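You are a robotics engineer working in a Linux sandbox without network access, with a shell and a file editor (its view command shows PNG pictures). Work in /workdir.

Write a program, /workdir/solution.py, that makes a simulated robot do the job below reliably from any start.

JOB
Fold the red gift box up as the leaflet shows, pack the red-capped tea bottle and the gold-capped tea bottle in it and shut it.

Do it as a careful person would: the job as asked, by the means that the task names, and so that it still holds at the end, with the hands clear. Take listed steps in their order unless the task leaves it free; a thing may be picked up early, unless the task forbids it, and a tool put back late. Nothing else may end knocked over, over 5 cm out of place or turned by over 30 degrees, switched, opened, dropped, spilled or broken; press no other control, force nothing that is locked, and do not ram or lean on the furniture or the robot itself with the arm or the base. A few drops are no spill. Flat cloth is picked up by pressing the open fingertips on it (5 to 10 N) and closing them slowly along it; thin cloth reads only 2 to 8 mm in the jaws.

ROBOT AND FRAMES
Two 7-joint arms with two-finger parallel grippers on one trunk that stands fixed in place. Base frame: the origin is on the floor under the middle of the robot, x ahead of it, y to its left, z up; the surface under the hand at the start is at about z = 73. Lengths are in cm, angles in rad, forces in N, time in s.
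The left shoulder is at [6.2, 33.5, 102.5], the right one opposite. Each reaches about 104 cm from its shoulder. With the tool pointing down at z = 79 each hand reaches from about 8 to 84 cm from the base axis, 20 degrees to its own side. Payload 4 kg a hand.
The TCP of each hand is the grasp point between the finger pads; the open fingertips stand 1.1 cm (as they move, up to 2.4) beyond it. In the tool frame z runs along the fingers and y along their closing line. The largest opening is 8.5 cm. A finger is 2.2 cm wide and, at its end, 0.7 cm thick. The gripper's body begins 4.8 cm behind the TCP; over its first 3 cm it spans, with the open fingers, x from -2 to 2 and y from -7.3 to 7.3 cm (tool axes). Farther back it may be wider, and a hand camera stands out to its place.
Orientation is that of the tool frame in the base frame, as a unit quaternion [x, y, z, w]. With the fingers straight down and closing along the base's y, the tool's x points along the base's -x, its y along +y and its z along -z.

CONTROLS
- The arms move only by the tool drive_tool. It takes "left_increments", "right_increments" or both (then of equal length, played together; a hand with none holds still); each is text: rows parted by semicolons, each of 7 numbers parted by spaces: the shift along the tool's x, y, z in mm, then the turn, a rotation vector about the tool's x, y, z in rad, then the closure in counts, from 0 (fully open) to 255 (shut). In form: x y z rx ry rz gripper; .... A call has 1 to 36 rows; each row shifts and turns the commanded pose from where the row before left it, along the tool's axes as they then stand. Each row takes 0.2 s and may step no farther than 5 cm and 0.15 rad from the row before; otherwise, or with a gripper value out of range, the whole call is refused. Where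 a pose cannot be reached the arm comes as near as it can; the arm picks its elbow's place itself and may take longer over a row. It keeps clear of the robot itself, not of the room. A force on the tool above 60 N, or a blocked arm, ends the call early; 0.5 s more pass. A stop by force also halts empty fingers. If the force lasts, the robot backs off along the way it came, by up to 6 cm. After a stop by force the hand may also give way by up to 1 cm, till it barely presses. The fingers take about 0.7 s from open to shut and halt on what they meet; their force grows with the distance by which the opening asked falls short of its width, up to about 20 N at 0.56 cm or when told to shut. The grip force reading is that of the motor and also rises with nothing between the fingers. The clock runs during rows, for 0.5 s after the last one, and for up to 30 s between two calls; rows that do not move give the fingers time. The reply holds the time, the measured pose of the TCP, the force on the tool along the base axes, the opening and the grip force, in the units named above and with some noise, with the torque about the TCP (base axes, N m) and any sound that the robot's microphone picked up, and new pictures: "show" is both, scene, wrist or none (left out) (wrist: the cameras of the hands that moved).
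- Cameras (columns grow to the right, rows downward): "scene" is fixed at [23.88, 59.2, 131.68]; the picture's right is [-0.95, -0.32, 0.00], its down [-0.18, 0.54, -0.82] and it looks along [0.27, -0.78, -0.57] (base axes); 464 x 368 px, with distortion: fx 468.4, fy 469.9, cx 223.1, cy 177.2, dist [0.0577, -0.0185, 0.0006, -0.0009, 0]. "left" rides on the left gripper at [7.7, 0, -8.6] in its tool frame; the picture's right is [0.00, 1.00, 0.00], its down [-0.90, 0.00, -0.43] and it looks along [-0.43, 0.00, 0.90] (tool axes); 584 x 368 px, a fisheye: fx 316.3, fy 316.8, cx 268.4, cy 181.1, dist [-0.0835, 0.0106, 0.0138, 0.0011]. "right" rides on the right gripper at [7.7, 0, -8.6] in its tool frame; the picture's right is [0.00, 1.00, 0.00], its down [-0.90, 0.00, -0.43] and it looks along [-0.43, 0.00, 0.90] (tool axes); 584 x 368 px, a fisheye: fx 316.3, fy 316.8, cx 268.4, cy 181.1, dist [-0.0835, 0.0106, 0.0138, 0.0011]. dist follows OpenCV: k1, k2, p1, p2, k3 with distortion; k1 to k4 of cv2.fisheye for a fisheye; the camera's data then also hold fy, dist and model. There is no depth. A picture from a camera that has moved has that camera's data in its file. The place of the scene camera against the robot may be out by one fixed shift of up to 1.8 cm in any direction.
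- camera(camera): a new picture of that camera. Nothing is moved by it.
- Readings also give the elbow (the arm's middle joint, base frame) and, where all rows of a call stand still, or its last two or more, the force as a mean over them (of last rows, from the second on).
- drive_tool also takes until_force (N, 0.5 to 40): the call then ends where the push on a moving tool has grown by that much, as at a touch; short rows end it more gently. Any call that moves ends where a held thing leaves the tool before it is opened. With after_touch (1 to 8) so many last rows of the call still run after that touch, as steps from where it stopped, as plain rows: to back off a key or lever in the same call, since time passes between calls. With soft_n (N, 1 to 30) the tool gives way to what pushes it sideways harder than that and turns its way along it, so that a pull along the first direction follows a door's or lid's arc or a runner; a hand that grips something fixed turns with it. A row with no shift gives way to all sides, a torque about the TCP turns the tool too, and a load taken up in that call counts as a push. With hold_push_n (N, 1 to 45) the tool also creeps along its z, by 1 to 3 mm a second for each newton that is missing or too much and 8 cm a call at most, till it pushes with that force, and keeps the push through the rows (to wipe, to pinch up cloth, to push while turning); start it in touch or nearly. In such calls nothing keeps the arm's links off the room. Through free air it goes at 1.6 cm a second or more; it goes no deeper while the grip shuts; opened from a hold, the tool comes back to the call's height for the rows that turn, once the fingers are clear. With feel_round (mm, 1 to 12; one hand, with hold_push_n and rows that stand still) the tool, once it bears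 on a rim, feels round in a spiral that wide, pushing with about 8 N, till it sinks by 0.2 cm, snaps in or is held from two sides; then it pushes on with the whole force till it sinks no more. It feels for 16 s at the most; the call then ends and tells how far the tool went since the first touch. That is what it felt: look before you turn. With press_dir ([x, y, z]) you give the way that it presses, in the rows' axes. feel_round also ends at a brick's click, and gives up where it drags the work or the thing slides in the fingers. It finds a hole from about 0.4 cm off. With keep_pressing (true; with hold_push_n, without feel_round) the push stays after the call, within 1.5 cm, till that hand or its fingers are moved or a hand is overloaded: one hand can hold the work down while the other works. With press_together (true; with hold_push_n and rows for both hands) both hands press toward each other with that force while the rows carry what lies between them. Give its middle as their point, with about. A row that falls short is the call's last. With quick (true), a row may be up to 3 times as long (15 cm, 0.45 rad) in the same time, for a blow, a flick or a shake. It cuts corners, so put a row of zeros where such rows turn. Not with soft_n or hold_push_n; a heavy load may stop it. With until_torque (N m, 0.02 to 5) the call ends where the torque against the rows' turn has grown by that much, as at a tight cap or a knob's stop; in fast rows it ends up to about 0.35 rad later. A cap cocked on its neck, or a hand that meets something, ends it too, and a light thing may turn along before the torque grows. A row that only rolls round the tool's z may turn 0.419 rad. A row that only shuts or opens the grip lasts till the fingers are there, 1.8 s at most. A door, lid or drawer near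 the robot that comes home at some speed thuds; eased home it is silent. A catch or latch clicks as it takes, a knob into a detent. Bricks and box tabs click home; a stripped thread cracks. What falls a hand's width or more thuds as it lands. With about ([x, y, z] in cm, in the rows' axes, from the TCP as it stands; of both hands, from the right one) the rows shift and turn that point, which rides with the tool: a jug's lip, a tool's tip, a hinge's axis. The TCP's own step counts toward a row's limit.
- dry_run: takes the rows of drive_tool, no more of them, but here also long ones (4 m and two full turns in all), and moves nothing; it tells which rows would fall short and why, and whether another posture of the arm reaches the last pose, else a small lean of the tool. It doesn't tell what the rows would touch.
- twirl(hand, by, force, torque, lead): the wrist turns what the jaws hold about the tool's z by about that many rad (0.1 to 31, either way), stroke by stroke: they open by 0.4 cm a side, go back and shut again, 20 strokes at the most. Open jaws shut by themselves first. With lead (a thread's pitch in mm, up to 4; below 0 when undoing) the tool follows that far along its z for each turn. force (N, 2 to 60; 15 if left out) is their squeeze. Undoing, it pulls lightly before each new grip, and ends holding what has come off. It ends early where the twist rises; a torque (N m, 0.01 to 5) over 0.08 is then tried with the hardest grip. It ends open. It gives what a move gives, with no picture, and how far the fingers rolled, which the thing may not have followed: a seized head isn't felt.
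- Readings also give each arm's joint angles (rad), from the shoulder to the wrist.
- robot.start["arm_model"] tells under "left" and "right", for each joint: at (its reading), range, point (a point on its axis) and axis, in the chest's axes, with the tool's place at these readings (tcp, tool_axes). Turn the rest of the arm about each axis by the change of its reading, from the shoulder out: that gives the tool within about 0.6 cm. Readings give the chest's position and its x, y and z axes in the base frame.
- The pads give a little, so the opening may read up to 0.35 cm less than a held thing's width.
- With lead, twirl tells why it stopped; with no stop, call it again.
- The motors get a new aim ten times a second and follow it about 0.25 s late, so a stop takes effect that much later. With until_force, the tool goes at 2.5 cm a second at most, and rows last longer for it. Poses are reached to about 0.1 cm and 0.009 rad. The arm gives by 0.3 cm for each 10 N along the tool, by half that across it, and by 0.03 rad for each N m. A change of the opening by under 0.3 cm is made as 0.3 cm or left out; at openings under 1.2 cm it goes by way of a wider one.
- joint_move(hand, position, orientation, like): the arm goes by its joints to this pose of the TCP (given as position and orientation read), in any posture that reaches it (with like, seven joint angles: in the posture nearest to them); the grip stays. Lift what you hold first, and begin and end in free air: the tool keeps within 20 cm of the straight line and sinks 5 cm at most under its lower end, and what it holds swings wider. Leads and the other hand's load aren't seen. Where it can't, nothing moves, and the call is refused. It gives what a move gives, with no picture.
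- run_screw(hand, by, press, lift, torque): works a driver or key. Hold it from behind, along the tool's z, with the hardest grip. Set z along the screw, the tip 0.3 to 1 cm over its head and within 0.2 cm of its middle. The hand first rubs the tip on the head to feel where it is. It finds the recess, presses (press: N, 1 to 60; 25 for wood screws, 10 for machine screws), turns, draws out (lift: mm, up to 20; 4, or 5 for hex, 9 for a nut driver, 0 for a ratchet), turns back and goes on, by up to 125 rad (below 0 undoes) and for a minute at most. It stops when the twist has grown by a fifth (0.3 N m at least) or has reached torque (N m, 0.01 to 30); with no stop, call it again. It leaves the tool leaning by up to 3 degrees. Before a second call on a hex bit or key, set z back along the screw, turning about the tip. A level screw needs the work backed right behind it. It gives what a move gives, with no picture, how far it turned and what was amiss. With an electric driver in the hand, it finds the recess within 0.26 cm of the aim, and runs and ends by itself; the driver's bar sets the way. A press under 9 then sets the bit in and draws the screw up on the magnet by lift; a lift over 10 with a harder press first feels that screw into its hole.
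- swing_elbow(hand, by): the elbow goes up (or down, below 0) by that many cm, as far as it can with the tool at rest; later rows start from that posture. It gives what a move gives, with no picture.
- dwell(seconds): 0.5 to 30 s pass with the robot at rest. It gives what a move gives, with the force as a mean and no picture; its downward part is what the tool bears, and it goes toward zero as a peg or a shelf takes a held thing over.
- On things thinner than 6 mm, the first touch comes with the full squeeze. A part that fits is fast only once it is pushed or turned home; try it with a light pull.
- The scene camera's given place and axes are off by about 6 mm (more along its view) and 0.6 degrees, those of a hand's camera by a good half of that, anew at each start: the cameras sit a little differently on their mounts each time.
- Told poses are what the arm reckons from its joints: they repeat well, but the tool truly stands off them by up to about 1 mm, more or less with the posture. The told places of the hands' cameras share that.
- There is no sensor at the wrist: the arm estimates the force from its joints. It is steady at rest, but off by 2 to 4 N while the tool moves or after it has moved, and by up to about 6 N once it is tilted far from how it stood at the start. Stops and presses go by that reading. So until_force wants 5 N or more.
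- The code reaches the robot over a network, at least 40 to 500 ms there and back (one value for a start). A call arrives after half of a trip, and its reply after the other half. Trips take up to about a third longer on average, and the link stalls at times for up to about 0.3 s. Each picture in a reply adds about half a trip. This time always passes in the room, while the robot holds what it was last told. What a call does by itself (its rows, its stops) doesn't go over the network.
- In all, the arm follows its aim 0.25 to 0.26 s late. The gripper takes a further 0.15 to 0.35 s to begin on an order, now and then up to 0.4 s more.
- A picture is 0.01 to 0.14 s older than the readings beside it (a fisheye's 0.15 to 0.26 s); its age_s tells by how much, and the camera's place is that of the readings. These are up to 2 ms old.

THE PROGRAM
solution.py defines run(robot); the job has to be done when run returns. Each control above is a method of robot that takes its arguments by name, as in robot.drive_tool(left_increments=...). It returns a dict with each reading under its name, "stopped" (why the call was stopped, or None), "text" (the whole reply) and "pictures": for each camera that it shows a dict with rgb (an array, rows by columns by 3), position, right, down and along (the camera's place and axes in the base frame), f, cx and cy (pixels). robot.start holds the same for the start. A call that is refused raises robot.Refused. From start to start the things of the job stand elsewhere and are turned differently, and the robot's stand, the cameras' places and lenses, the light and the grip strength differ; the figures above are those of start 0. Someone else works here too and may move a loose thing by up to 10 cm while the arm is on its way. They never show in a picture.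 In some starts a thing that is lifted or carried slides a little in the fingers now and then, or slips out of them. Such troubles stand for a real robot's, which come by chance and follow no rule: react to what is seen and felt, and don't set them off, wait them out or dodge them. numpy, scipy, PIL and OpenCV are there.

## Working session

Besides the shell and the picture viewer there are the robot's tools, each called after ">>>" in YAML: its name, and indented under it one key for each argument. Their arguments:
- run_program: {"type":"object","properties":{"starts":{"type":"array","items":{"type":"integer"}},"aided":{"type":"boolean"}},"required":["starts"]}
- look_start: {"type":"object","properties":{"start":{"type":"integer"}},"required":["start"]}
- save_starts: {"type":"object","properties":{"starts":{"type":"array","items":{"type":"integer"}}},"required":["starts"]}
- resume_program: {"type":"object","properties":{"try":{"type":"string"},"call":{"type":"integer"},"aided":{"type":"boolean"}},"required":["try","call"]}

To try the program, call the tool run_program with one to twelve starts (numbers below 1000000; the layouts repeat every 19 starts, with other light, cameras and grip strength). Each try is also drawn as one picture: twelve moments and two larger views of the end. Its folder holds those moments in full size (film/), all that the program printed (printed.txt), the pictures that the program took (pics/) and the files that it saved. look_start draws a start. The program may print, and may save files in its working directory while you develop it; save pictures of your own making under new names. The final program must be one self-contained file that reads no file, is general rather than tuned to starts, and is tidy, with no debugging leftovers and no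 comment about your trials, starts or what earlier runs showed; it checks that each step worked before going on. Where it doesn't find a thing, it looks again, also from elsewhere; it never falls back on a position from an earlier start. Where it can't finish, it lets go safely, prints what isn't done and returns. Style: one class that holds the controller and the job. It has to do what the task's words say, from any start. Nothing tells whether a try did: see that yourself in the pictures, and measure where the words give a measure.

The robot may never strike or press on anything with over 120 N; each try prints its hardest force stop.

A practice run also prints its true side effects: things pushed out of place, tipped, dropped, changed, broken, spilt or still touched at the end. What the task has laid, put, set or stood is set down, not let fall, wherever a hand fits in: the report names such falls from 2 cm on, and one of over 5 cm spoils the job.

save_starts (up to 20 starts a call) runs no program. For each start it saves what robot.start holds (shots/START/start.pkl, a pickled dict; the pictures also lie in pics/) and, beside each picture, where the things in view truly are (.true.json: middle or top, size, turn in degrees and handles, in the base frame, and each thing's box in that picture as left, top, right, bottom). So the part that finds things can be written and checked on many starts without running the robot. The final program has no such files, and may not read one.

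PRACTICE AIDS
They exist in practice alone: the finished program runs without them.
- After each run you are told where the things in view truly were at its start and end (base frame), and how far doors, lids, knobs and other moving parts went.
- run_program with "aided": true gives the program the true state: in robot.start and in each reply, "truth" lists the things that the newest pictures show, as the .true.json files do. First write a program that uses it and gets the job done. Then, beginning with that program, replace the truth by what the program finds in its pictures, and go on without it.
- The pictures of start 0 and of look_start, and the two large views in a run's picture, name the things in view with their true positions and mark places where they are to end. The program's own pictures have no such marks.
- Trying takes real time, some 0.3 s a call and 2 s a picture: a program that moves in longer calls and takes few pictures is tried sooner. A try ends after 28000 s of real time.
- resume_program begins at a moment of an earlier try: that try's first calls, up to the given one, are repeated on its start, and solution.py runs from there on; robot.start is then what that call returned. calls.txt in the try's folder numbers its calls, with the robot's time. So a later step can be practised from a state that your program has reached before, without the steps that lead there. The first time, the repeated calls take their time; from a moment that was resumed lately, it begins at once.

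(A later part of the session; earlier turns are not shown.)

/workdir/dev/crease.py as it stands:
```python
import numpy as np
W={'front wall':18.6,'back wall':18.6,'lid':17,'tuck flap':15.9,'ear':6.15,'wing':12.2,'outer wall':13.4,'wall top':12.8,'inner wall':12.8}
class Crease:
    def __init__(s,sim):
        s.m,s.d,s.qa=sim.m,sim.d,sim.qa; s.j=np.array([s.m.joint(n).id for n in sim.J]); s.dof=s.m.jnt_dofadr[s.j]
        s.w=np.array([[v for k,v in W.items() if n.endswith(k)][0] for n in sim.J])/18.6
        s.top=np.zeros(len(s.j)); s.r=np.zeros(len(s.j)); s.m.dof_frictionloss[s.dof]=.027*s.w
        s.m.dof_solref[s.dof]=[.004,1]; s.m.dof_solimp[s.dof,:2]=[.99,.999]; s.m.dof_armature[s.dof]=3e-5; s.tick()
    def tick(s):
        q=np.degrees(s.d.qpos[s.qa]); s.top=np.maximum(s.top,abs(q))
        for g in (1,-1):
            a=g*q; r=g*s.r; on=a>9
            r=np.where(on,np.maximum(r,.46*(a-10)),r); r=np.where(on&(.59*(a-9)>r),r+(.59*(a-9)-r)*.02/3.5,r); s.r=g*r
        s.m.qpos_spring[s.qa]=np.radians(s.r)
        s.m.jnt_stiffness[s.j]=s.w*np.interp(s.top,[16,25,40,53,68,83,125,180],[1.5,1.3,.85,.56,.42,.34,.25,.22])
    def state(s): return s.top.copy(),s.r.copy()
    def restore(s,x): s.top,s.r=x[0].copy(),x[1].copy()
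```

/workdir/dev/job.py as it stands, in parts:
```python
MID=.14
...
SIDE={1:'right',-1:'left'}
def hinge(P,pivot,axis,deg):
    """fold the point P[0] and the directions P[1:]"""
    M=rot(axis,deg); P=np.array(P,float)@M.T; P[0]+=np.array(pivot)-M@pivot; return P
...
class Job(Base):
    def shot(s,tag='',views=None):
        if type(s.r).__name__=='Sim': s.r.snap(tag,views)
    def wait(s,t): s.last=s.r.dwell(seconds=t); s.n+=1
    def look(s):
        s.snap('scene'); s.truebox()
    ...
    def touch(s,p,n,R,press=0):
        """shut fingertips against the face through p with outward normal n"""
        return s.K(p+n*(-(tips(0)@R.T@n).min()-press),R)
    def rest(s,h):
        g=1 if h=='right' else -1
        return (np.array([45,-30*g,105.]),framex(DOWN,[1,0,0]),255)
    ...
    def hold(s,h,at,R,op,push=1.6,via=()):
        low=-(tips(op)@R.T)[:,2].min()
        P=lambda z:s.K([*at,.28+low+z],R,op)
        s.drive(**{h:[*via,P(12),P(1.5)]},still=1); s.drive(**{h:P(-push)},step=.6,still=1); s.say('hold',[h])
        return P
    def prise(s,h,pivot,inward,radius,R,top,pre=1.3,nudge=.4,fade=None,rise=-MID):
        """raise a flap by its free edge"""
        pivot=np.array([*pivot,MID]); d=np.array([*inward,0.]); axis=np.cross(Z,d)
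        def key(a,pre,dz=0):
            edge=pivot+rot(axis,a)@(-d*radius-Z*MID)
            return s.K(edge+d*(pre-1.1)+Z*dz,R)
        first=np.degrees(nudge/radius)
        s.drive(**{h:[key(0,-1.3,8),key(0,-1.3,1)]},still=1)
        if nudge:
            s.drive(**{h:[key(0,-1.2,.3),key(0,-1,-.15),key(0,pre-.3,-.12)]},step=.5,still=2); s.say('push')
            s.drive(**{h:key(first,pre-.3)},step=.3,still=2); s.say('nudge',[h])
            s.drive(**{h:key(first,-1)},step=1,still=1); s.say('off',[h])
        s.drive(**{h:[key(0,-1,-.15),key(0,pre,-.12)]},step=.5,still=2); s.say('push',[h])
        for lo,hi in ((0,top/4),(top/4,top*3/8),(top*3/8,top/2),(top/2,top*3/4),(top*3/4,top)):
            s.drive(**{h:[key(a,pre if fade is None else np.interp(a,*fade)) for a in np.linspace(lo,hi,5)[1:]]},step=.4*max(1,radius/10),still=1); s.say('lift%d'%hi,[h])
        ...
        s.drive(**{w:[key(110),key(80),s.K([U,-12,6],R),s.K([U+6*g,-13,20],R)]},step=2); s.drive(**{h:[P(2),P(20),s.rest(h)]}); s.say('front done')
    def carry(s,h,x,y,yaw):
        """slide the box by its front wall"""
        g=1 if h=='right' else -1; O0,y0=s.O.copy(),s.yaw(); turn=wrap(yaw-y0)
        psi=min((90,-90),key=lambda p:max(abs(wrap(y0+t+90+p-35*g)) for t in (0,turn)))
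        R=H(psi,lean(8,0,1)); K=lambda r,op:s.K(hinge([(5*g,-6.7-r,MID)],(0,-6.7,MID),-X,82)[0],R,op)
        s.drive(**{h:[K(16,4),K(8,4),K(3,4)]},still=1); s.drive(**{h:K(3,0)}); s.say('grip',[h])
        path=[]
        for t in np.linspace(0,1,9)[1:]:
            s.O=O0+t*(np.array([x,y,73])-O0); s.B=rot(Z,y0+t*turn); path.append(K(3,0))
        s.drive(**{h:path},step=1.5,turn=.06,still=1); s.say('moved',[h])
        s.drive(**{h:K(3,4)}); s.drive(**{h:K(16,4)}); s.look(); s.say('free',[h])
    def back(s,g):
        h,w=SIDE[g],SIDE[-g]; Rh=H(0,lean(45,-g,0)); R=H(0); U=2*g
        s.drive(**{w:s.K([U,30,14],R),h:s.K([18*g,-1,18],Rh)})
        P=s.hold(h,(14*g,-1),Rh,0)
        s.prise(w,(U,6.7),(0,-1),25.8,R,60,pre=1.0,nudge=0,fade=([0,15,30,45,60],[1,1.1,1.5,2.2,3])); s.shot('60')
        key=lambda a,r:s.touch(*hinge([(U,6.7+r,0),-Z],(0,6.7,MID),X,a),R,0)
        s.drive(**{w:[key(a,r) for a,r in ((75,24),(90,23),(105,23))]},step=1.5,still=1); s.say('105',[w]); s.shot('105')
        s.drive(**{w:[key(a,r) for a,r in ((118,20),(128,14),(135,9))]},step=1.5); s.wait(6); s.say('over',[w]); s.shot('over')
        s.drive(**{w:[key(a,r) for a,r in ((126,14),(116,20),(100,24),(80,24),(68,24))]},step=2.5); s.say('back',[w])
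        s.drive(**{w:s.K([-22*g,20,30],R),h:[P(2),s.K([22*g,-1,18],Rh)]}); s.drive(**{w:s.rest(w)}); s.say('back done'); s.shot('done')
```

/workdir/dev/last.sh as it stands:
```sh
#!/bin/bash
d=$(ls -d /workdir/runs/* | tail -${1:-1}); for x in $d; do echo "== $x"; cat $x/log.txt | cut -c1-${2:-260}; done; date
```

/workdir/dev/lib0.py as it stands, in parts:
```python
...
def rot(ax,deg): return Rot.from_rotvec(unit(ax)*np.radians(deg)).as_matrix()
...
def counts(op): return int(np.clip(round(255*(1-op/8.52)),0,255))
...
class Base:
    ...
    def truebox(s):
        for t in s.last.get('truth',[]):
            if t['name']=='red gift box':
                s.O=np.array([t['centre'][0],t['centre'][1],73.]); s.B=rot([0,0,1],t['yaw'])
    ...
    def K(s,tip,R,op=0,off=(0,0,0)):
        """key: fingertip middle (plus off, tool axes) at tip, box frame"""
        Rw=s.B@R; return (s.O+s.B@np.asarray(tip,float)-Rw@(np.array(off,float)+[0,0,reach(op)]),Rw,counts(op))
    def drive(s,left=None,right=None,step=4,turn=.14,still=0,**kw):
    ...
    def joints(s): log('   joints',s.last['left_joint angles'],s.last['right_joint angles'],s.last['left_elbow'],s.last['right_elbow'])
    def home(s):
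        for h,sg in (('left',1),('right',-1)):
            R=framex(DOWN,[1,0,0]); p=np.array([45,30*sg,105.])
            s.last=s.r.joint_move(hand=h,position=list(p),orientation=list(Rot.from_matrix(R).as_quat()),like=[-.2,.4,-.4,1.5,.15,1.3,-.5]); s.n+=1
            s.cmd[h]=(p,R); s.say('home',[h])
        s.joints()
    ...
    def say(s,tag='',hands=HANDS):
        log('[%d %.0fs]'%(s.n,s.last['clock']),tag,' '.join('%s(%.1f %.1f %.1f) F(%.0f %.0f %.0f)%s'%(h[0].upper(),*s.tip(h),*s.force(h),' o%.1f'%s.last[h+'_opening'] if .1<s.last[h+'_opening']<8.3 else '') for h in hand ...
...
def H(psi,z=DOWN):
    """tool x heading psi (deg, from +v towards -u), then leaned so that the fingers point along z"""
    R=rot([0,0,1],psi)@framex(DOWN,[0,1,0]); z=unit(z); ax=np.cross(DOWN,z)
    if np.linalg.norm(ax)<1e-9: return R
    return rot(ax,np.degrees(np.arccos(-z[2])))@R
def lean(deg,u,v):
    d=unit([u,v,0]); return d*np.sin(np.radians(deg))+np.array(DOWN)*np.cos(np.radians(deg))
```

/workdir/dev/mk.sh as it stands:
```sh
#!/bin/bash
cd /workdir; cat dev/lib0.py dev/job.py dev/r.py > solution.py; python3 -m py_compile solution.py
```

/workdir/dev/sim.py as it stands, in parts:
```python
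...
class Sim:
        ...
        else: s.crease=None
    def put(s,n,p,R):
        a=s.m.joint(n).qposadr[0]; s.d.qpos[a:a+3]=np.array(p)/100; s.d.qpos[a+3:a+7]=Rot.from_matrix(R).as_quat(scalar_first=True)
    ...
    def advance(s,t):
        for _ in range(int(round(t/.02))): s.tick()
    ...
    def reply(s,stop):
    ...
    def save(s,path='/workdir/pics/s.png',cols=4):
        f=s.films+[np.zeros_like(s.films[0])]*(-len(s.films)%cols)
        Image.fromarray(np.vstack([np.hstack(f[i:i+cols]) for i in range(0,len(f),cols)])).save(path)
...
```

```bash
cd /workdir; python3 - <<'EOF'
s=open('dev/job.py').read()
a=s.index("    def prise("); b=s.index("    def carry(")
s=s[:a]+'''    def prise(s,h,pivot,inward,radius,R,top=55,pre=1.3,nudge=.4):
        """raise a flap by its free edge"""
        pivot=np.array([*pivot,MID]); d=np.array([*inward,0.]); axis=np.cross(Z,d)
        def key(a,pre,dz=0):
            edge=pivot+rot(axis,a)@(-d*radius-Z*MID)
            return s.K(edge+d*(pre-1.1)+Z*dz,R)
        first=np.degrees(nudge/radius)
        s.drive(**{h:[key(0,-1.3,8),key(0,-1.3,1)]},still=1)
        s.drive(**{h:[key(0,-1.2,.3),key(0,-1,-.15),key(0,pre-.3,-.12)]},step=.5,still=2)
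        s.drive(**{h:key(first,pre-.3)},step=.3,still=2); s.say('nudge',[h])
        s.drive(**{h:key(first,-1)},step=1,still=1); s.say('off',[h])
        s.drive(**{h:[key(0,-1,-.15),key(0,pre,-.12)]},step=.5,still=2); s.say('push',[h])
        for lo,hi in ((0,top/2),(top/2,top)):
            s.drive(**{h:[key(a,pre) for a in np.linspace(lo,hi,7)[1:]]},step=.4,still=1); s.say('lift%d'%hi,[h])
    def flap(s,pivot,inward,R,r,outward=0):
        """keys for shut fingers on the outside of a flap that is hinged on the table"""
        pivot=np.array([*pivot,MID]); d=np.array([*inward,0.]); axis=np.cross(Z,d)
        return lambda a:s.touch(*hinge([pivot-d*r-Z*MID,-Z],pivot,axis,a),rot(axis,-outward*np.clip((a-85)/50,0,1))@R,.2)
    def crease(s,w,pivot,inward,radius,R,top,pre=1.3,outward=0):
        s.prise(w,pivot,inward,radius,R,pre=pre); s.shot('55')
        key=s.flap(pivot,inward,R,radius-1.4,outward)
        s.drive(**{w:[key(a) for a in np.linspace(85,top,7)]},step=.7); s.wait(6); s.say('over',[w]); s.shot('over')
        out=np.array(pivot)-np.array(inward)*(radius-1)
        s.drive(**{w:[key(a) for a in np.linspace(top,80,5)[1:]]+[s.K([*out,6],R),s.K([*out,14],R)]},step=2); s.say('rest',[w])
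    def front(s,g):
        w,h=SIDE[g],SIDE[-g]; Rh=H(0,lean(25,0,-1)); R=H(0); U=5*g
        s.drive(**{h:s.K([0,1.5,20],Rh,8.5),w:s.K([U+6*g,-16,22],R)})
        P=s.hold(h,(0,1.5),Rh,8.5)
        s.crease(w,(U,-6.7),(0,1),6.65,R,136)
        s.drive(**{w:s.K([U+6*g,-13,20],R)}); s.drive(**{h:[P(2),P(20),s.rest(h)]}); s.say('front done')
    def tuck(s):
        Rh=H(0,lean(30,0,1)); R=H(0); U=-4
        s.drive(left=s.K([U-8,30,14],R),right=s.K([8,8,20],Rh,8.5))
        P=s.hold('right',(2.5,18.3),Rh,8.5)
        s.crease('left',(U,26.45),(0,-1),6.05,R,175,outward=20)
        s.drive(left=s.K([-16,26,18],R),right=[P(2),P(14)])
    def wing(s,g):
        w,h=SIDE[g],SIDE[-g]; Rh=H(-90*g,lean(25,g,0)); R=H(-90*g)
        s.drive(**{w:s.K([17*g,21.5,16],R),h:s.K([-9*g,18,16],Rh,7)})
        P=s.hold(h,(-2*g,18.3),Rh,7)
        s.crease(w,(8.5*g,21.5),(-g,0),5.6,R,158,pre=1.1,outward=20)
        s.drive(**{h:[P(2),P(14)]})
'''+s[b:]
a=s.index("    def back(")
s=s[:a]+'''    def back(s):
        U=-2; Rh=H(0,lean(45,-1,0)); fold=lambda P,a:hinge(P,(0,6.7,MID),X,a)
        def grip(a,op,r=2.6):
            p=fold([(U,26.45,MID)],a)[0]; t=rot(X,8+.75*a)
            return s.K(p+t@Z*r,t@H(90),op)
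        s.drive(left=grip(0,4,14),right=s.K([18,-1,18],Rh))
        s.drive(left=[grip(0,4,8),grip(0,4)],still=1); s.drive(left=grip(0,0)); s.say('grip',['left']); s.shot('grip')
        P=s.hold('right',(14,0),Rh,0)
        for lo,hi in ((0,25),(25,55)):
            s.drive(left=[grip(a,0) for a in np.linspace(lo,hi,6)[1:]],step=1.5,still=1); s.say('lift',['left'])
        s.shot('lifted'); s.wait(3)
        s.drive(left=[grip(a,0) for a in (45,35,28)],step=2,still=1); s.drive(left=grip(28,4)); s.drive(left=grip(28,4,12)); s.say('let go',['left'])
        R=H(0); key=lambda a,r:s.touch(*fold([(U,6.7+r,0),-Z],a),R,0)
        s.drive(left=[s.K([U,24,22],R),s.K([U,28,18],R),s.K([U,28,7],R)]); s.shot('behind')
        edge=lambda a:s.K(fold([(U,26.6,0)],a)[0]+[0,1.1,-2.5],R)
        s.drive(left=[edge(a) for a in (25,40,55,70,85)],step=1.5,still=1); s.say('85',['left']); s.shot('85')
        s.drive(left=[key(a,r) for a,r in ((105,17),(120,15),(130,12),(136,9))],step=1.5); s.wait(6); s.say('over',['left']); s.shot('over')
        s.drive(left=[key(a,r) for a,r in ((130,12),(120,15),(105,17),(90,17))]+[edge(70),edge(62)],step=2.5); s.say('back',['left'])
        s.drive(left=s.K([-22,18,24],R),right=[P(2),s.K([22,-1,18],Rh)]); s.drive(left=s.rest('left')); s.say('back done'); s.shot('done')
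'''
open('dev/job.py','w').write(s)
s=open('dev/sim.py').read()
s=s.replace("    def put(s,n,p,R):","""    def fold(s,**a):
        for i,n in enumerate(s.J):
            for k,v in a.items():
                if k.replace('_',' ') in n: s.d.qpos[s.qa[i]]=np.radians(v); s.crease.r[i]=v; s.crease.top[i]=v/.6
        s.advance(.1); s.start={**s.st,**s.reply(None)}
    def put(s,n,p,R):""")
open('dev/sim.py','w').write(s)
EOF
cat > dev/t3.py <<'EOF'
import sys,time,pickle; sys.path.insert(0,'/workdir/dev')
import lib0; from lib0 import *; lib0.log=print; log=print
from sim import Sim
exec(open('/workdir/dev/job.py').read())
def prise(s,h,pivot,inward,radius,R,top=55,pre=1.3,nudge=.4):
    """sim only: path without contact, then the flap is set against the finger"""
    pivot=np.array([*pivot,MID]); d=np.array([*inward,0.]); axis=np.cross(Z,d)
    key=lambda a,pre,dz=0:s.K(pivot+rot(axis,a)@(-d*radius-Z*MID)+d*(pre-1.1)+Z*dz,R)
    s.drive(**{h:[key(0,-1.3,8),key(0,-1.3,0.05)]}); s.shot('edge'); s.drive(**{h:[key(a,-.5,0) for a in (0,20,40,55)]})
    u,v=pivot[:2]; lr='left ' if u<0 else 'right '
    if v>25: s.r.fold(tuck=50)
    elif v>20: s.r.fold(**{lr+'lid':50})
    elif v<-6: s.r.fold(front_wall=50)
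    elif abs(u)>15: s.r.fold(**{lr+'wall top':25,lr+'inner':25})
    else: s.r.fold(**{lr+'outer':50})
Job.prise=prise
exec(open(sys.argv[1]).read())
EOF
cat > /tmp/a.py <<'EOF'
robot=Sim(5,box=(38,6,-90),bottles=[(60,48),(55,-48)]); robot.views=[(60,25,(0,14,10),56)]; robot.fold(front_wall=78)
j=Job(robot); j.truebox(); j.home(); j.tuck(); j.joints(); j.wing(-1); j.joints(); j.wing(1); j.joints(); j.back(); j.joints()
robot.save(cols=5)
EOF
time python3 dev/t3.py /tmp/a.py | cut -c1-220
```

```text
[1 1s] home L(-24.0 7.0 30.9) F(0 0 0) | @38.0,6.0,-90 fwall=78
[2 1s] home R(36.0 7.0 30.9) F(0 0 0) | @38.0,6.0,-90 fwall=78
   joints [-0.3, 0.24, -0.48, 1.6, 0.11, 1.33, -0.19] [-0.3, 0.24, -0.48, 1.6, 0.11, 1.33, -0.19] [15, 37, 143] [15, -37, 143]
[5 7s] hold R(2.5 18.2 0.8) F(0 5 42) | @38.0,6.0,-90 fwall=78
[9 21s] over L(-4.0 21.8 0.8) F(0 0 0) | @37.9,6.0,-90 fwall=78 tuck=50
[10 24s] rest L(-4.0 31.5 14.0) F(0 0 0) | @37.9,6.0,-90 fwall=78 tuck=50
   joints [-0.0, 0.8, -0.42, 1.08, 0.3, 1.32, -0.37] [0.6, 0.7, -0.34, 1.59, 0.97, 0.75, -1.52] [36, 34, 132] [28, -18, 135]
[14 33s] hold R(2.0 18.3 0.7) F(-4 -0 43) o7.3 | @37.9,6.0,-90 fwall=78 tuck=50
[18 46s] over L(-4.6 21.5 1.7) F(0 0 0) | @38.0,6.0,-90 Lwing=50 fwall=78 tuck=50
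[19 49s] rest L(-13.1 21.5 14.0) F(0 0 0) | @38.0,6.0,-90 Lwing=50 fwall=78 tuck=50
   joints [0.23, 0.71, -0.03, 1.33, 0.02, 1.1, -1.84] [-0.1, 1.09, -1.24, 1.34, 0.8, 1.01, 0.55] [33, 27, 135] [43, -38, 122]
[23 59s] hold L(-2.0 18.3 0.7) F(4 0 43) o7.3 | @37.9,6.0,-90 Lwing=50 fwall=78 tuck=50
[27 72s] over R(4.6 21.5 1.7) F(0 0 0) | @38.0,6.0,-90 Lwing=50 Rwing=50 fwall=78 tuck=50
[28 75s] rest R(13.1 21.5 14.0) F(0 0 0) | @38.0,6.0,-90 Lwing=50 Rwing=50 fwall=78 tuck=50
   joints [-0.34, 0.96, -1.11, 1.5, 0.55, 0.92, 0.84] [0.31, 0.82, -0.29, 1.14, 0.23, 1.21, -2.16] [38, 45, 127] [35, -24, 131]
[32 84s] grip L(-2.0 26.1 2.7) F(0 0 0) | @38.0,6.0,-90 Lwing=50 Rwing=50 fwall=78 tuck=49
[34 88s] hold R(14.0 -0.0 0.5) F(-1 0 39) | @38.0,6.0,-90 Lwing=50 Rtop=1.2 Rwing=50 fwall=78 tuck=50
[35 90s] lift L(-2.0 23.4 10.8) F(0 0 0) | @38.0,6.0,-90 Lwing=50 Rtop=1.2 Rwing=50 fwall=78 tuck=50
[36 93s] lift L(-2.0 16.1 18.0) F(0 0 0) | @37.9,6.0,-90 Lwing=50 Rtop=1.2 Rwing=50 fwall=78 tuck=50
[40 100s] let go L(-2.0 18.3 19.9) F(0 0 0) o4.0 | @37.9,6.0,-90 Lwing=50 Rtop=1.2 Rwing=50 fwall=78 tuck=50
[42 109s] 85 L(-2.0 9.7 17.5) F(0 0 0) | @37.9,6.0,-90 Lwing=50 Rtop=1.2 Rwing=50 fwall=78 tuck=50
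[44 118s] over L(-2.0 0.8 7.1) F(0 0 0) | @38.0,6.0,-90 Lwing=50 Rtop=1.2 Rwing=50 fwall=78 tuck=50
[45 121s] back L(-2.0 17.3 15.2) F(0 0 0) | @38.0,6.0,-90 Lwing=50 Rtop=1.2 Rwing=50 fwall=78 tuck=50
[47 126s] back done L(-24.0 7.0 29.6) F(0 0 0) R(22.0 -1.0 18.0) F(0 0 0) | @38.0,6.0,-90 Lwing=50 Rwing=50 fwall=78 tuck=50
   joints [-0.14, 0.22, -0.27, 1.6, 0.06, 1.32, -0.13] [-1.08, 0.98, -1.47, 2.2, 0.36, 0.6, -0.47] [15, 35, 144] [21, -64, 127]
real	0m9.759s
user	0m9.657s
sys	0m0.171s
```

```bash
cd /workdir; sed -i 's/\[key(a,-.5,0) for a in (0,20,40,55)\]/[key(a,-.5,-a\/70) for a in (0,20,40,55)]/; s/=50)/=55)/; s/:50})/:55})/g' dev/t3.py; python3 dev/t3.py /tmp/a.py | cut -c1-220 | grep -v joints
```

```text
[1 1s] home L(-24.0 7.0 30.9) F(0 0 0) | @38.0,6.0,-90 fwall=78
[2 1s] home R(36.0 7.0 30.9) F(0 0 0) | @38.0,6.0,-90 fwall=78
[5 7s] hold R(2.5 18.2 0.8) F(0 5 42) | @38.0,6.0,-90 fwall=78
[9 21s] over L(-4.0 21.9 1.0) F(-0 1 8) | @37.9,6.0,-90 fwall=78 tuck=173
[10 24s] rest L(-4.0 31.5 14.0) F(0 0 0) | @37.9,6.0,-90 fwall=78 tuck=98
[14 33s] hold R(2.0 18.3 0.7) F(-4 -0 43) o7.3 | @37.9,6.0,-90 fwall=78 tuck=94
[18 46s] over L(-4.6 21.5 1.8) F(-1 0 3) | @37.9,5.9,-90 Lwing=158 fwall=78 tuck=93
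[19 49s] rest L(-13.1 21.5 14.0) F(0 0 0) | @37.9,5.9,-90 Lwing=89 fwall=78 tuck=93
[23 59s] hold L(-2.0 18.3 0.7) F(4 0 43) o7.3 | @37.9,5.9,-90 Lwing=86 fwall=78 tuck=93
[27 72s] over R(4.6 21.5 1.8) F(1 0 3) | @37.9,6.0,-90 Lwing=85 Rwing=158 fwall=78 tuck=93
[28 75s] rest R(13.1 21.5 14.0) F(0 0 0) | @37.9,6.0,-90 Lwing=85 Rwing=90 fwall=78 tuck=93
[32 84s] grip L(-2.0 26.1 2.7) F(-0 0 -0) o0.3 | @38.0,6.0,-90 Lwing=85 Rwing=86 fwall=78 tuck=98
[34 88s] hold R(14.0 -0.0 0.5) F(-1 0 39) | @38.0,6.0,-90 Lwing=85 Rtop=1.2 Rwing=86 fwall=78 tuck=98
[35 90s] lift L(-2.0 23.4 10.7) F(1 1 -2) o0.2 | @38.0,6.0,-90 Lwing=85 Rtop=1.3 Rwing=86 bwall=18 fwall=78 lid=9.5 tuck=89
[36 93s] lift L(-2.0 16.1 17.9) F(1 0 -3) o0.3 | @37.9,6.0,-90 t1 Lwing=85 Rout=0.5 Rtop=1.3 Rwing=85 bwall=47 fwall=78 lid=11 tuck=81
[40 100s] let go L(-2.0 18.3 19.9) F(0 0 0) o4.0 | @37.8,6.0,-89 Lwing=85 Rtop=1.2 Rwing=85 bwall=17 fwall=78 tuck=93
[42 109s] 85 L(-2.0 9.7 17.5) F(0 0 0) | @37.3,5.9,-88 Lwing=85 Rtop=1.2 Rwing=85 bwall=17 fwall=78 tuck=97
[44 118s] over L(-2.0 0.8 7.1) F(0 0 0) | @37.3,5.9,-88 Lwing=85 Rtop=1.2 Rwing=85 bwall=17 fwall=78 tuck=94
[45 121s] back L(-2.0 17.3 15.2) F(0 0 0) | @37.3,5.9,-88 Lwing=85 Rtop=1.2 Rwing=85 bwall=18 fwall=78 tuck=94
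[47 126s] back done L(-24.0 7.0 29.6) F(0 0 0) R(22.0 -1.0 18.0) F(0 0 0) | @37.3,5.9,-88 Lwing=85 Rwing=85 bwall=18 fwall=78 tuck=93
```

View /workdir/pics/s.png

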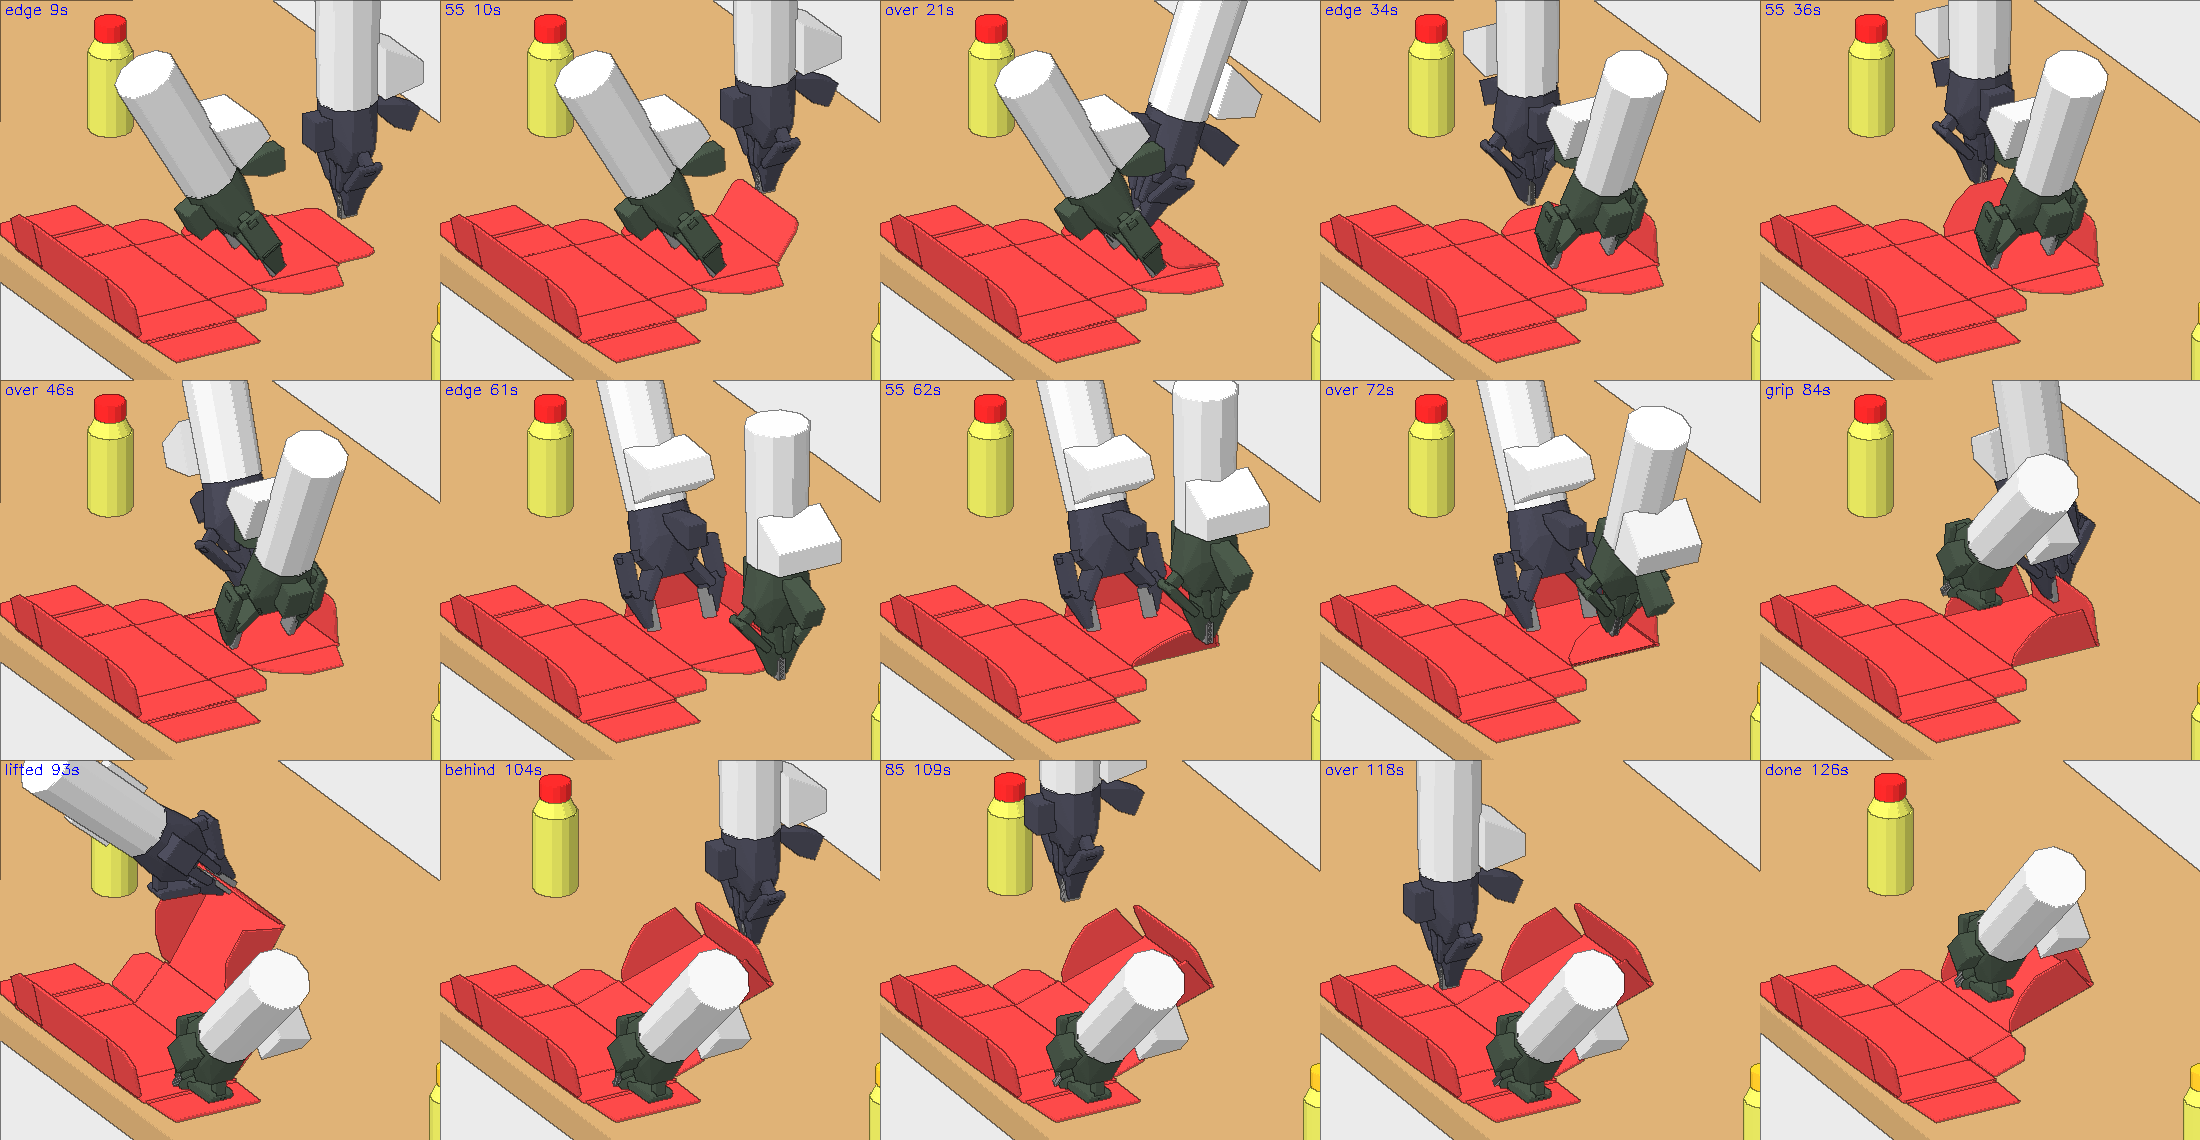

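```bash
cd /workdir; python3 - <<'EOF'
s=open('dev/job.py').read()
s=s.replace("for lo,hi in ((0,25),(25,55)):","for lo,hi in ((0,25),(25,60)):")
s=s.replace("t=rot(X,8+.75*a)","t=rot(X,8+.72*a)")
s=s.replace("s.K([U,28,18],R),s.K([U,28,7],R)]","s.K([U,28,18],R),s.K([U,28,2],R)]")
s=s.replace("+[0,1.1,-2.5],R)","+[0,.8,-3],R)").replace("for a in (25,40,55,70,85)]","for a in (15,22,30,42,55,70,85)]")
s+='''    def thing(s,name):
        return np.array([t['centre'] for t in s.last['truth'] if t['name']==name][0])
    def park(s,h,at,to):
        g=1 if h=='right' else -1
        def key(p,z,op):
            d=np.array(p[:2])-[6,-33.5*g]; R=H(-90,lean(np.clip((np.linalg.norm(d)-55)*1.5,0,45),1,0))
            return (np.array([p[0],p[1],73+14.3+z])-R[:,2]*0.6,R,counts(op))
        s.drive(**{h:[key(at,12,8.5),key(at,5,8.5),key(at,0,8.5)]},still=1); s.drive(**{h:key(at,0,0)}); s.say('cap',[h])
        a=key(at,0,0); b=lambda z,op=0:(a[0]+[*(np.array(to)-at[:2]),z],a[1],counts(op))
        s.drive(**{h:[(a[0]+[0,0,.8],*a[1:]),b(.8)]},step=2,still=2); s.say('carried',[h])
        s.drive(**{h:b(0)},step=.4,still=1); s.drive(**{h:b(0,8.5)}); s.drive(**{h:b(14,8.5)})
'''
open('dev/job.py','w').write(s)
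EOF
cat > dev/r.py <<'EOF'
def run(robot):
    j=Job(robot); j.look(); j.park('left',j.thing('red-capped tea bottle'),(60,43)); j.look(); j.park('right',j.thing('gold-capped tea bottle'),(60,-43))
    j.drive(left=j.rest('left'),right=j.rest('right')); j.look()
    j.carry('right',38,6,-90); j.tuck(); j.look(); j.wing(-1); j.look(); j.wing(1); j.look(); j.back(); j.look(); j.carry('right',50,0,-90); j.joints()
EOF
dev/mk.sh
```

```text
(no output)
```

>>> resume_program:
  try: "021_start5"
  call: 18
  aided: true

```text
start 5: the program ran to its end; ended at 282 s after 92 calls; force stops 0; side effects: none; picture: runs/023_start5/film.png
truly, at the start (base frame, cm): red gift box middle [44.6, -0.3, 73.1], turned -62.0 degrees; red-capped tea bottle middle [37.5, 29.9, 80.3], turned -120.0 degrees; red gift box inside top [45.0, -0.1, 73.3], turned -62.0 degrees; gold-capped tea bottle middle [44.8, -33.6, 80.3], turned 114.0 degrees; gold bottle cap middle [44.8, -33.6, 87.2], turned 114.0 degrees; red bottle cap middle [37.5, 29.9, 87.2], turned -120.0 degrees; red gift box right inner wall middle [54.2, -18.2, 73.1], turned to 0.0 degrees (shut 90.0, open 0.0); red gift box right wall top middle [52.5, -15.0, 73.1], turned to 0.0 degrees (shut 90.0, open 0.0); red gift box left back ear middle [47.5, 15.2, 73.1], turned to 0.0 degrees (shut 90.0, open 0.0); red gift box left lid wing middle [57.0, 18.9, 73.1], turned to 0.0 degrees (shut 90.0, open 0.0); red gift box right outer wall middle [50.8, -11.8, 73.1], turned to 0.0 degrees (shut 90.0, open 0.0); red gift box right front ear middle [41.7, -15.9, 73.1], turned to -0.0 degrees (shut 90.0, open 0.0); red gift box back wall middle [53.5, 4.4, 73.1], turned to -0.0 degrees (shut 90.0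, open 0.0); red gift box lid middle [62.2, 9.1, 73.1], turned to -0.0 degrees (shut 90.0, open 0.0); red gift box left outer wall middle [38.4, 11.1, 73.1], turned to 0.0 degrees (shut 90.0, open 0.0); red gift box left wall top middle [36.7, 14.4, 73.1], turned to 0.0 degrees (shut 90.0, open 0.0)
truly, at the end (base frame, cm): red gift box middle [50.0, -0.2, 73.1], turned -90.0 degrees; red-capped tea bottle middle [60.1, 43.1, 80.3], turned -120.0 degrees; red gift box inside top [50.4, -0.2, 73.3], turned -90.0 degrees; gold-capped tea bottle middle [59.9, -43.1, 80.3], turned 114.0 degrees; red gift box front wall middle [42.5, -0.2, 76.4], turned to 75.1 degrees (shut 90.0, open 0.0); red gift box right front ear middle [42.5, -12.5, 76.3], turned to 0.0 degrees (shut 90.0, open 0.0); red gift box right lid wing middle [59.4, -8.5, 86.5], turned to 94.0 degrees (shut 90.0, open 0.0); red gift box tuck flap middle [61.3, -0.2, 92.0], turned to 101.2 degrees (shut 90.0, open 0.0); red gift box right outer wall middle [50.0, -13.2, 73.2], turned to 0.3 degrees (shut 90.0, open 0.0); red gift box lid middle [61.7, -0.2, 85.4], turned to -0.1 degrees (shut 90.0, open 0.0); red gift box left front ear middle [42.6, 12.2, 76.3], turned to 0.0 degrees (shut 90.0, open 0.0); red gift box back wall middle [58.0, -0.2, 76.3], turned to 67.9 degrees (shut 90.0, open 0.0); red gift box left lid wing middle [59.5, 8.1, 86.5], turned to 92.9 degrees (shut 90.0, open 0.0); red gift box right wall top middle [50.0, -16.9, 73.2], turned to 0.8 degrees (shut 90.0, open 0.0); red gift box right back ear middle [57.9, -12.5, 76.1], turned to -0.5 degrees (shut 90.0, open 0.0); red gift box right inner wall middle [50.0, -20.5, 73.3], turned to 0.0 degrees (shut 90.0, open 0.0)
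truly, parts that move: red gift box right inner wall turns from 90 (shut) to 0 (open) degrees: 0 at the start, 0 to 0 on the way, 0 at the end; red gift box right wall top turns from 90 (shut) to 0 (open) degrees: 0 at the start, 0 to 0.9 on the way, 0.8 at the end; red gift box left back ear turns from 90 (shut) to 0 (open) degrees: 0 at the start, -0.5 to 0.1 on the way, -0.5 at the end; red gift box left lid wing turns from 90 (shut) to 0 (open) degrees: 0 at the start, 0 to 158.8 on the way, 92.9 at the end; red gift box right outer wall turns from 90 (shut) to 0 (open) degrees: 0 at the start, -0.1 to 0.4 on the way, 0.3 at the end; red gift box right front ear turns from 90 (shut) to 0 (open) degrees: -0 at the start, -0 to -0 on the way, 0 at the end; red gift box back wall turns from 90 (shut) to 0 (open) degrees: -0 at the start, -0 to 134.6 on the way, 67.9 at the end; red gift box lid turns from 90 (shut) to 0 (open) degrees: -0 at the start, -0.1 to 10.7 on the way, -0.1 at the end
```

```bash
/workdir/dev/last.sh
```

```text
== /workdir/runs/023_start5
[3 62s] cap L(-30.0 8.5 12.7) F(-1 -2 2) o4.0 | @45.2,-0.2,-60 fwall=75
[4 66s] carried L(-30.2 34.6 13.5) F(-0 -2 -2) o4.0 | @45.2,-0.2,-60 fwall=75
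[10 76s] cap R(28.7 -17.2 12.7) F(-0 2 2) o4.0 | @45.2,-0.2,-60 fwall=75
[11 80s] carried R(44.5 -8.7 13.5) F(-0 -0 -3) o4.0 | @45.2,-0.2,-60
[18 93s] grip R(4.9 -7.1 3.2) F(-0 1 3) o0.3 | @45.3,-0.2,-60 fwall=82
[19 97s] moved R(4.9 -7.1 3.2) F(1 4 4) o0.3 | @38.1,6.0,-90 fwall=82
[22 99s] free R(4.9 -9.1 16.1) F(-0 2 -0) o4.0 | @38.1,6.0,-90 fwall=75
[25 107s] hold R(2.3 18.3 0.7) F(5 -6 25) | @38.1,6.0,-90 fwall=75
[28 113s] nudge L(-4.5 33.4 0.9) F(0 8 0) | @38.0,5.8,-89 tuck=8.0
[29 115s] off L(-4.2 34.7 0.6) F(1 -2 2) | @38.0,5.8,-89 tuck=0.5
[30 118s] push L(-4.6 33.2 0.3) F(-1 11 -0) | @37.8,5.5,-88 tuck=3.4
[31 121s] lift27 L(-4.6 32.3 3.2) F(-3 7 2) | @37.8,5.5,-88 tuck=32
[32 124s] lift55 L(-4.5 30.2 5.3) F(-2 4 3) | @37.8,5.5,-88 tuck=60
[34 135s] over L(-4.1 21.9 1.0) F(2 -0 6) | @37.8,5.5,-88 fwall=75 tuck=172
[35 138s] rest L(-4.2 31.5 14.1) F(0 -1 -1) | @37.8,5.5,-88 tuck=102
   ! stopped in row 4 (right hand): the held thing left the tool; the commanded pose is now the measured one
[40 147s] hold R(2.1 18.4 0.6) F(6 -3 23) o7.3 | @37.8,5.5,-88 tuck=100
[43 152s] nudge L(-15.4 21.5 0.3) F(-10 -0 2) | @37.8,5.5,-88 Lwing=3.3 tuck=100
[44 154s] off L(-16.2 21.4 0.4) F(0 -3 2) | @37.8,5.5,-88 Lwing=1.1 tuck=100
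[45 156s] push L(-15.3 21.6 -0.0) F(-14 -2 2) | @37.8,5.6,-88 Lwing=1.1 tuck=100
[46 159s] lift27 L(-14.6 21.6 2.8) F(-12 -0 5) | @37.9,5.6,-88 Lwing=30 tuck=100
[47 162s] lift55 L(-11.9 21.5 4.7) F(-0 -1 0) | @37.9,5.6,-88 Lwing=67 tuck=100
[49 172s] over L(-4.6 21.5 1.8) F(0 -2 1) | @37.9,5.6,-88 Lwing=158 tuck=100
[50 175s] rest L(-13.1 21.5 14.1) F(1 -0 2) | @37.9,5.6,-88 Lwing=93 tuck=100
   ! stopped in row 3 (right hand): the held thing left the tool; the commanded pose is now the measured one
[55 186s] hold L(-2.0 18.5 0.7) F(-3 -4 27) o7.3 | @37.9,5.6,-88 Lwing=93 fwall=75 tuck=100
[58 192s] nudge R(15.5 21.5 0.2) F(13 2 1) | @37.9,5.5,-88 Lwing=93 Rwing=2.3 tuck=100
[59 193s] off R(16.2 21.4 0.4) F(0 1 1) | @37.9,5.5,-88 Lwing=93 Rwing=1.2 tuck=100
[60 195s] push R(15.4 21.6 -0.0) F(17 -1 6) | @37.9,5.5,-88 Lwing=93 Rwing=1.1 tuck=100
[61 198s] lift27 R(14.7 21.6 2.7) F(15 -1 6) | @38.0,5.5,-88 Lwing=93 Rwing=29 tuck=100
[62 201s] lift55 R(11.8 21.4 4.7) F(3 -0 1) | @38.0,5.5,-88 Lwing=93 Rwing=69 tuck=100
[64 212s] over R(4.7 21.5 1.7) F(1 0 2) | @38.0,5.5,-88 Lwing=93 Rwing=159 tuck=100
[65 215s] rest R(13.2 21.5 14.0) F(1 0 1) | @38.0,5.5,-88 Lwing=93 Rwing=94 fwall=75 tuck=100
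   ! stopped in row 3 (left hand): the held thing left the tool; the commanded pose is now the measured one
[70 224s] grip L(-2.0 26.1 2.7) F(-1 0 2) o0.3 | @38.0,5.6,-88 Lwing=93 Rwing=94 fwall=75 tuck=98
[72 228s] hold R(13.9 0.0 0.6) F(10 -4 39) | @37.9,5.7,-88 Lwing=93 Rtop=0.7 Rwing=94 fwall=75 tuck=98
[73 231s] lift L(-2.0 23.4 10.8) F(2 1 -1) o0.3 | @37.9,5.7,-88 Lwing=93 Rtop=0.8 Rwing=94 bwall=18 fwall=75 lid=11 tuck=87
[74 234s] lift L(-1.9 14.5 18.9) F(1 -1 -1) o0.3 | @37.9,5.7,-88 t1 Lwing=93 Rtop=0.9 Rwing=94 bwall=53 fwall=75 lid=9.6 tuck=78
[78 242s] let go L(-2.0 18.4 20.0) F(0 -1 -0) o4.0 | @37.9,5.8,-88 Lwing=93 Rtop=0.9 Rwing=94 bwall=22 fwall=75 tuck=91
[80 251s] 85 L(-2.0 9.3 17.0) F(1 -2 1) | @37.9,5.8,-88 Lwing=93 Rtop=0.9 Rwing=94 bwall=80 fwall=75 lid=8.9 tuck=102
[82 261s] over L(-2.0 0.7 7.0) F(1 -1 2) | @37.9,5.8,-88 Lbear=-0.5 Lwing=93 Rbear=-0.5 Rtop=0.9 Rwing=94 bwall=135 fwall=71 lid=4.6 tuck=102
[83 264s] back L(-2.0 16.9 14.6) F(-1 -2 2) | @37.9,5.8,-88 Lbear=-0.5 Lwing=93 Rbear=-0.5 Rtop=0.9 Rwing=94 bwall=76 fwall=71 lid=1.4 tuck=102
[85 268s] back done L(-24.2 7.7 29.6) F(0 -1 2) R(22.0 -1.1 17.8) F(2 1 -1) | @37.9,5.7,-88 Lwing=93 Rbear=-0.5 Rtop=0.9 Rwing=94 bwall=76 fwall=71 lid=1.4 tuck=102
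[88 275s] grip R(4.9 -7.0 3.1) F(0 1 3) o0.3 | @38.0,5.6,-88 Lwing=93 Rbear=-0.5 Rtop=0.8 Rwing=94 bwall=74 fwall=82 lid=0.9
[89 279s] moved R(5.0 -7.1 3.1) F(1 -0 6) o0.3 | @50.0,-0.2,-90 Lwing=93 Rbear=-0.5 Rtop=0.8 Rwing=94 bwall=68 fwall=82
[92 282s] free R(4.7 -9.0 16.0) F(0 1 0) o4.0 | @50.0,-0.2,-90 Lwing=93 Rbear=-0.5 Rtop=0.8 Rwing=94 bwall=68 fwall=75 tuck=101
   joints [-0.094, 0.216, -0.206, 1.607, 0.042, 1.325, -0.12] [-0.026, 0.826, -1.339, 1.801, 1.005, 1.248, -0.045] [14.81, 34.4, 143.6] [36.51, -34.81, 131.39]
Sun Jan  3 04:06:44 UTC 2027
```

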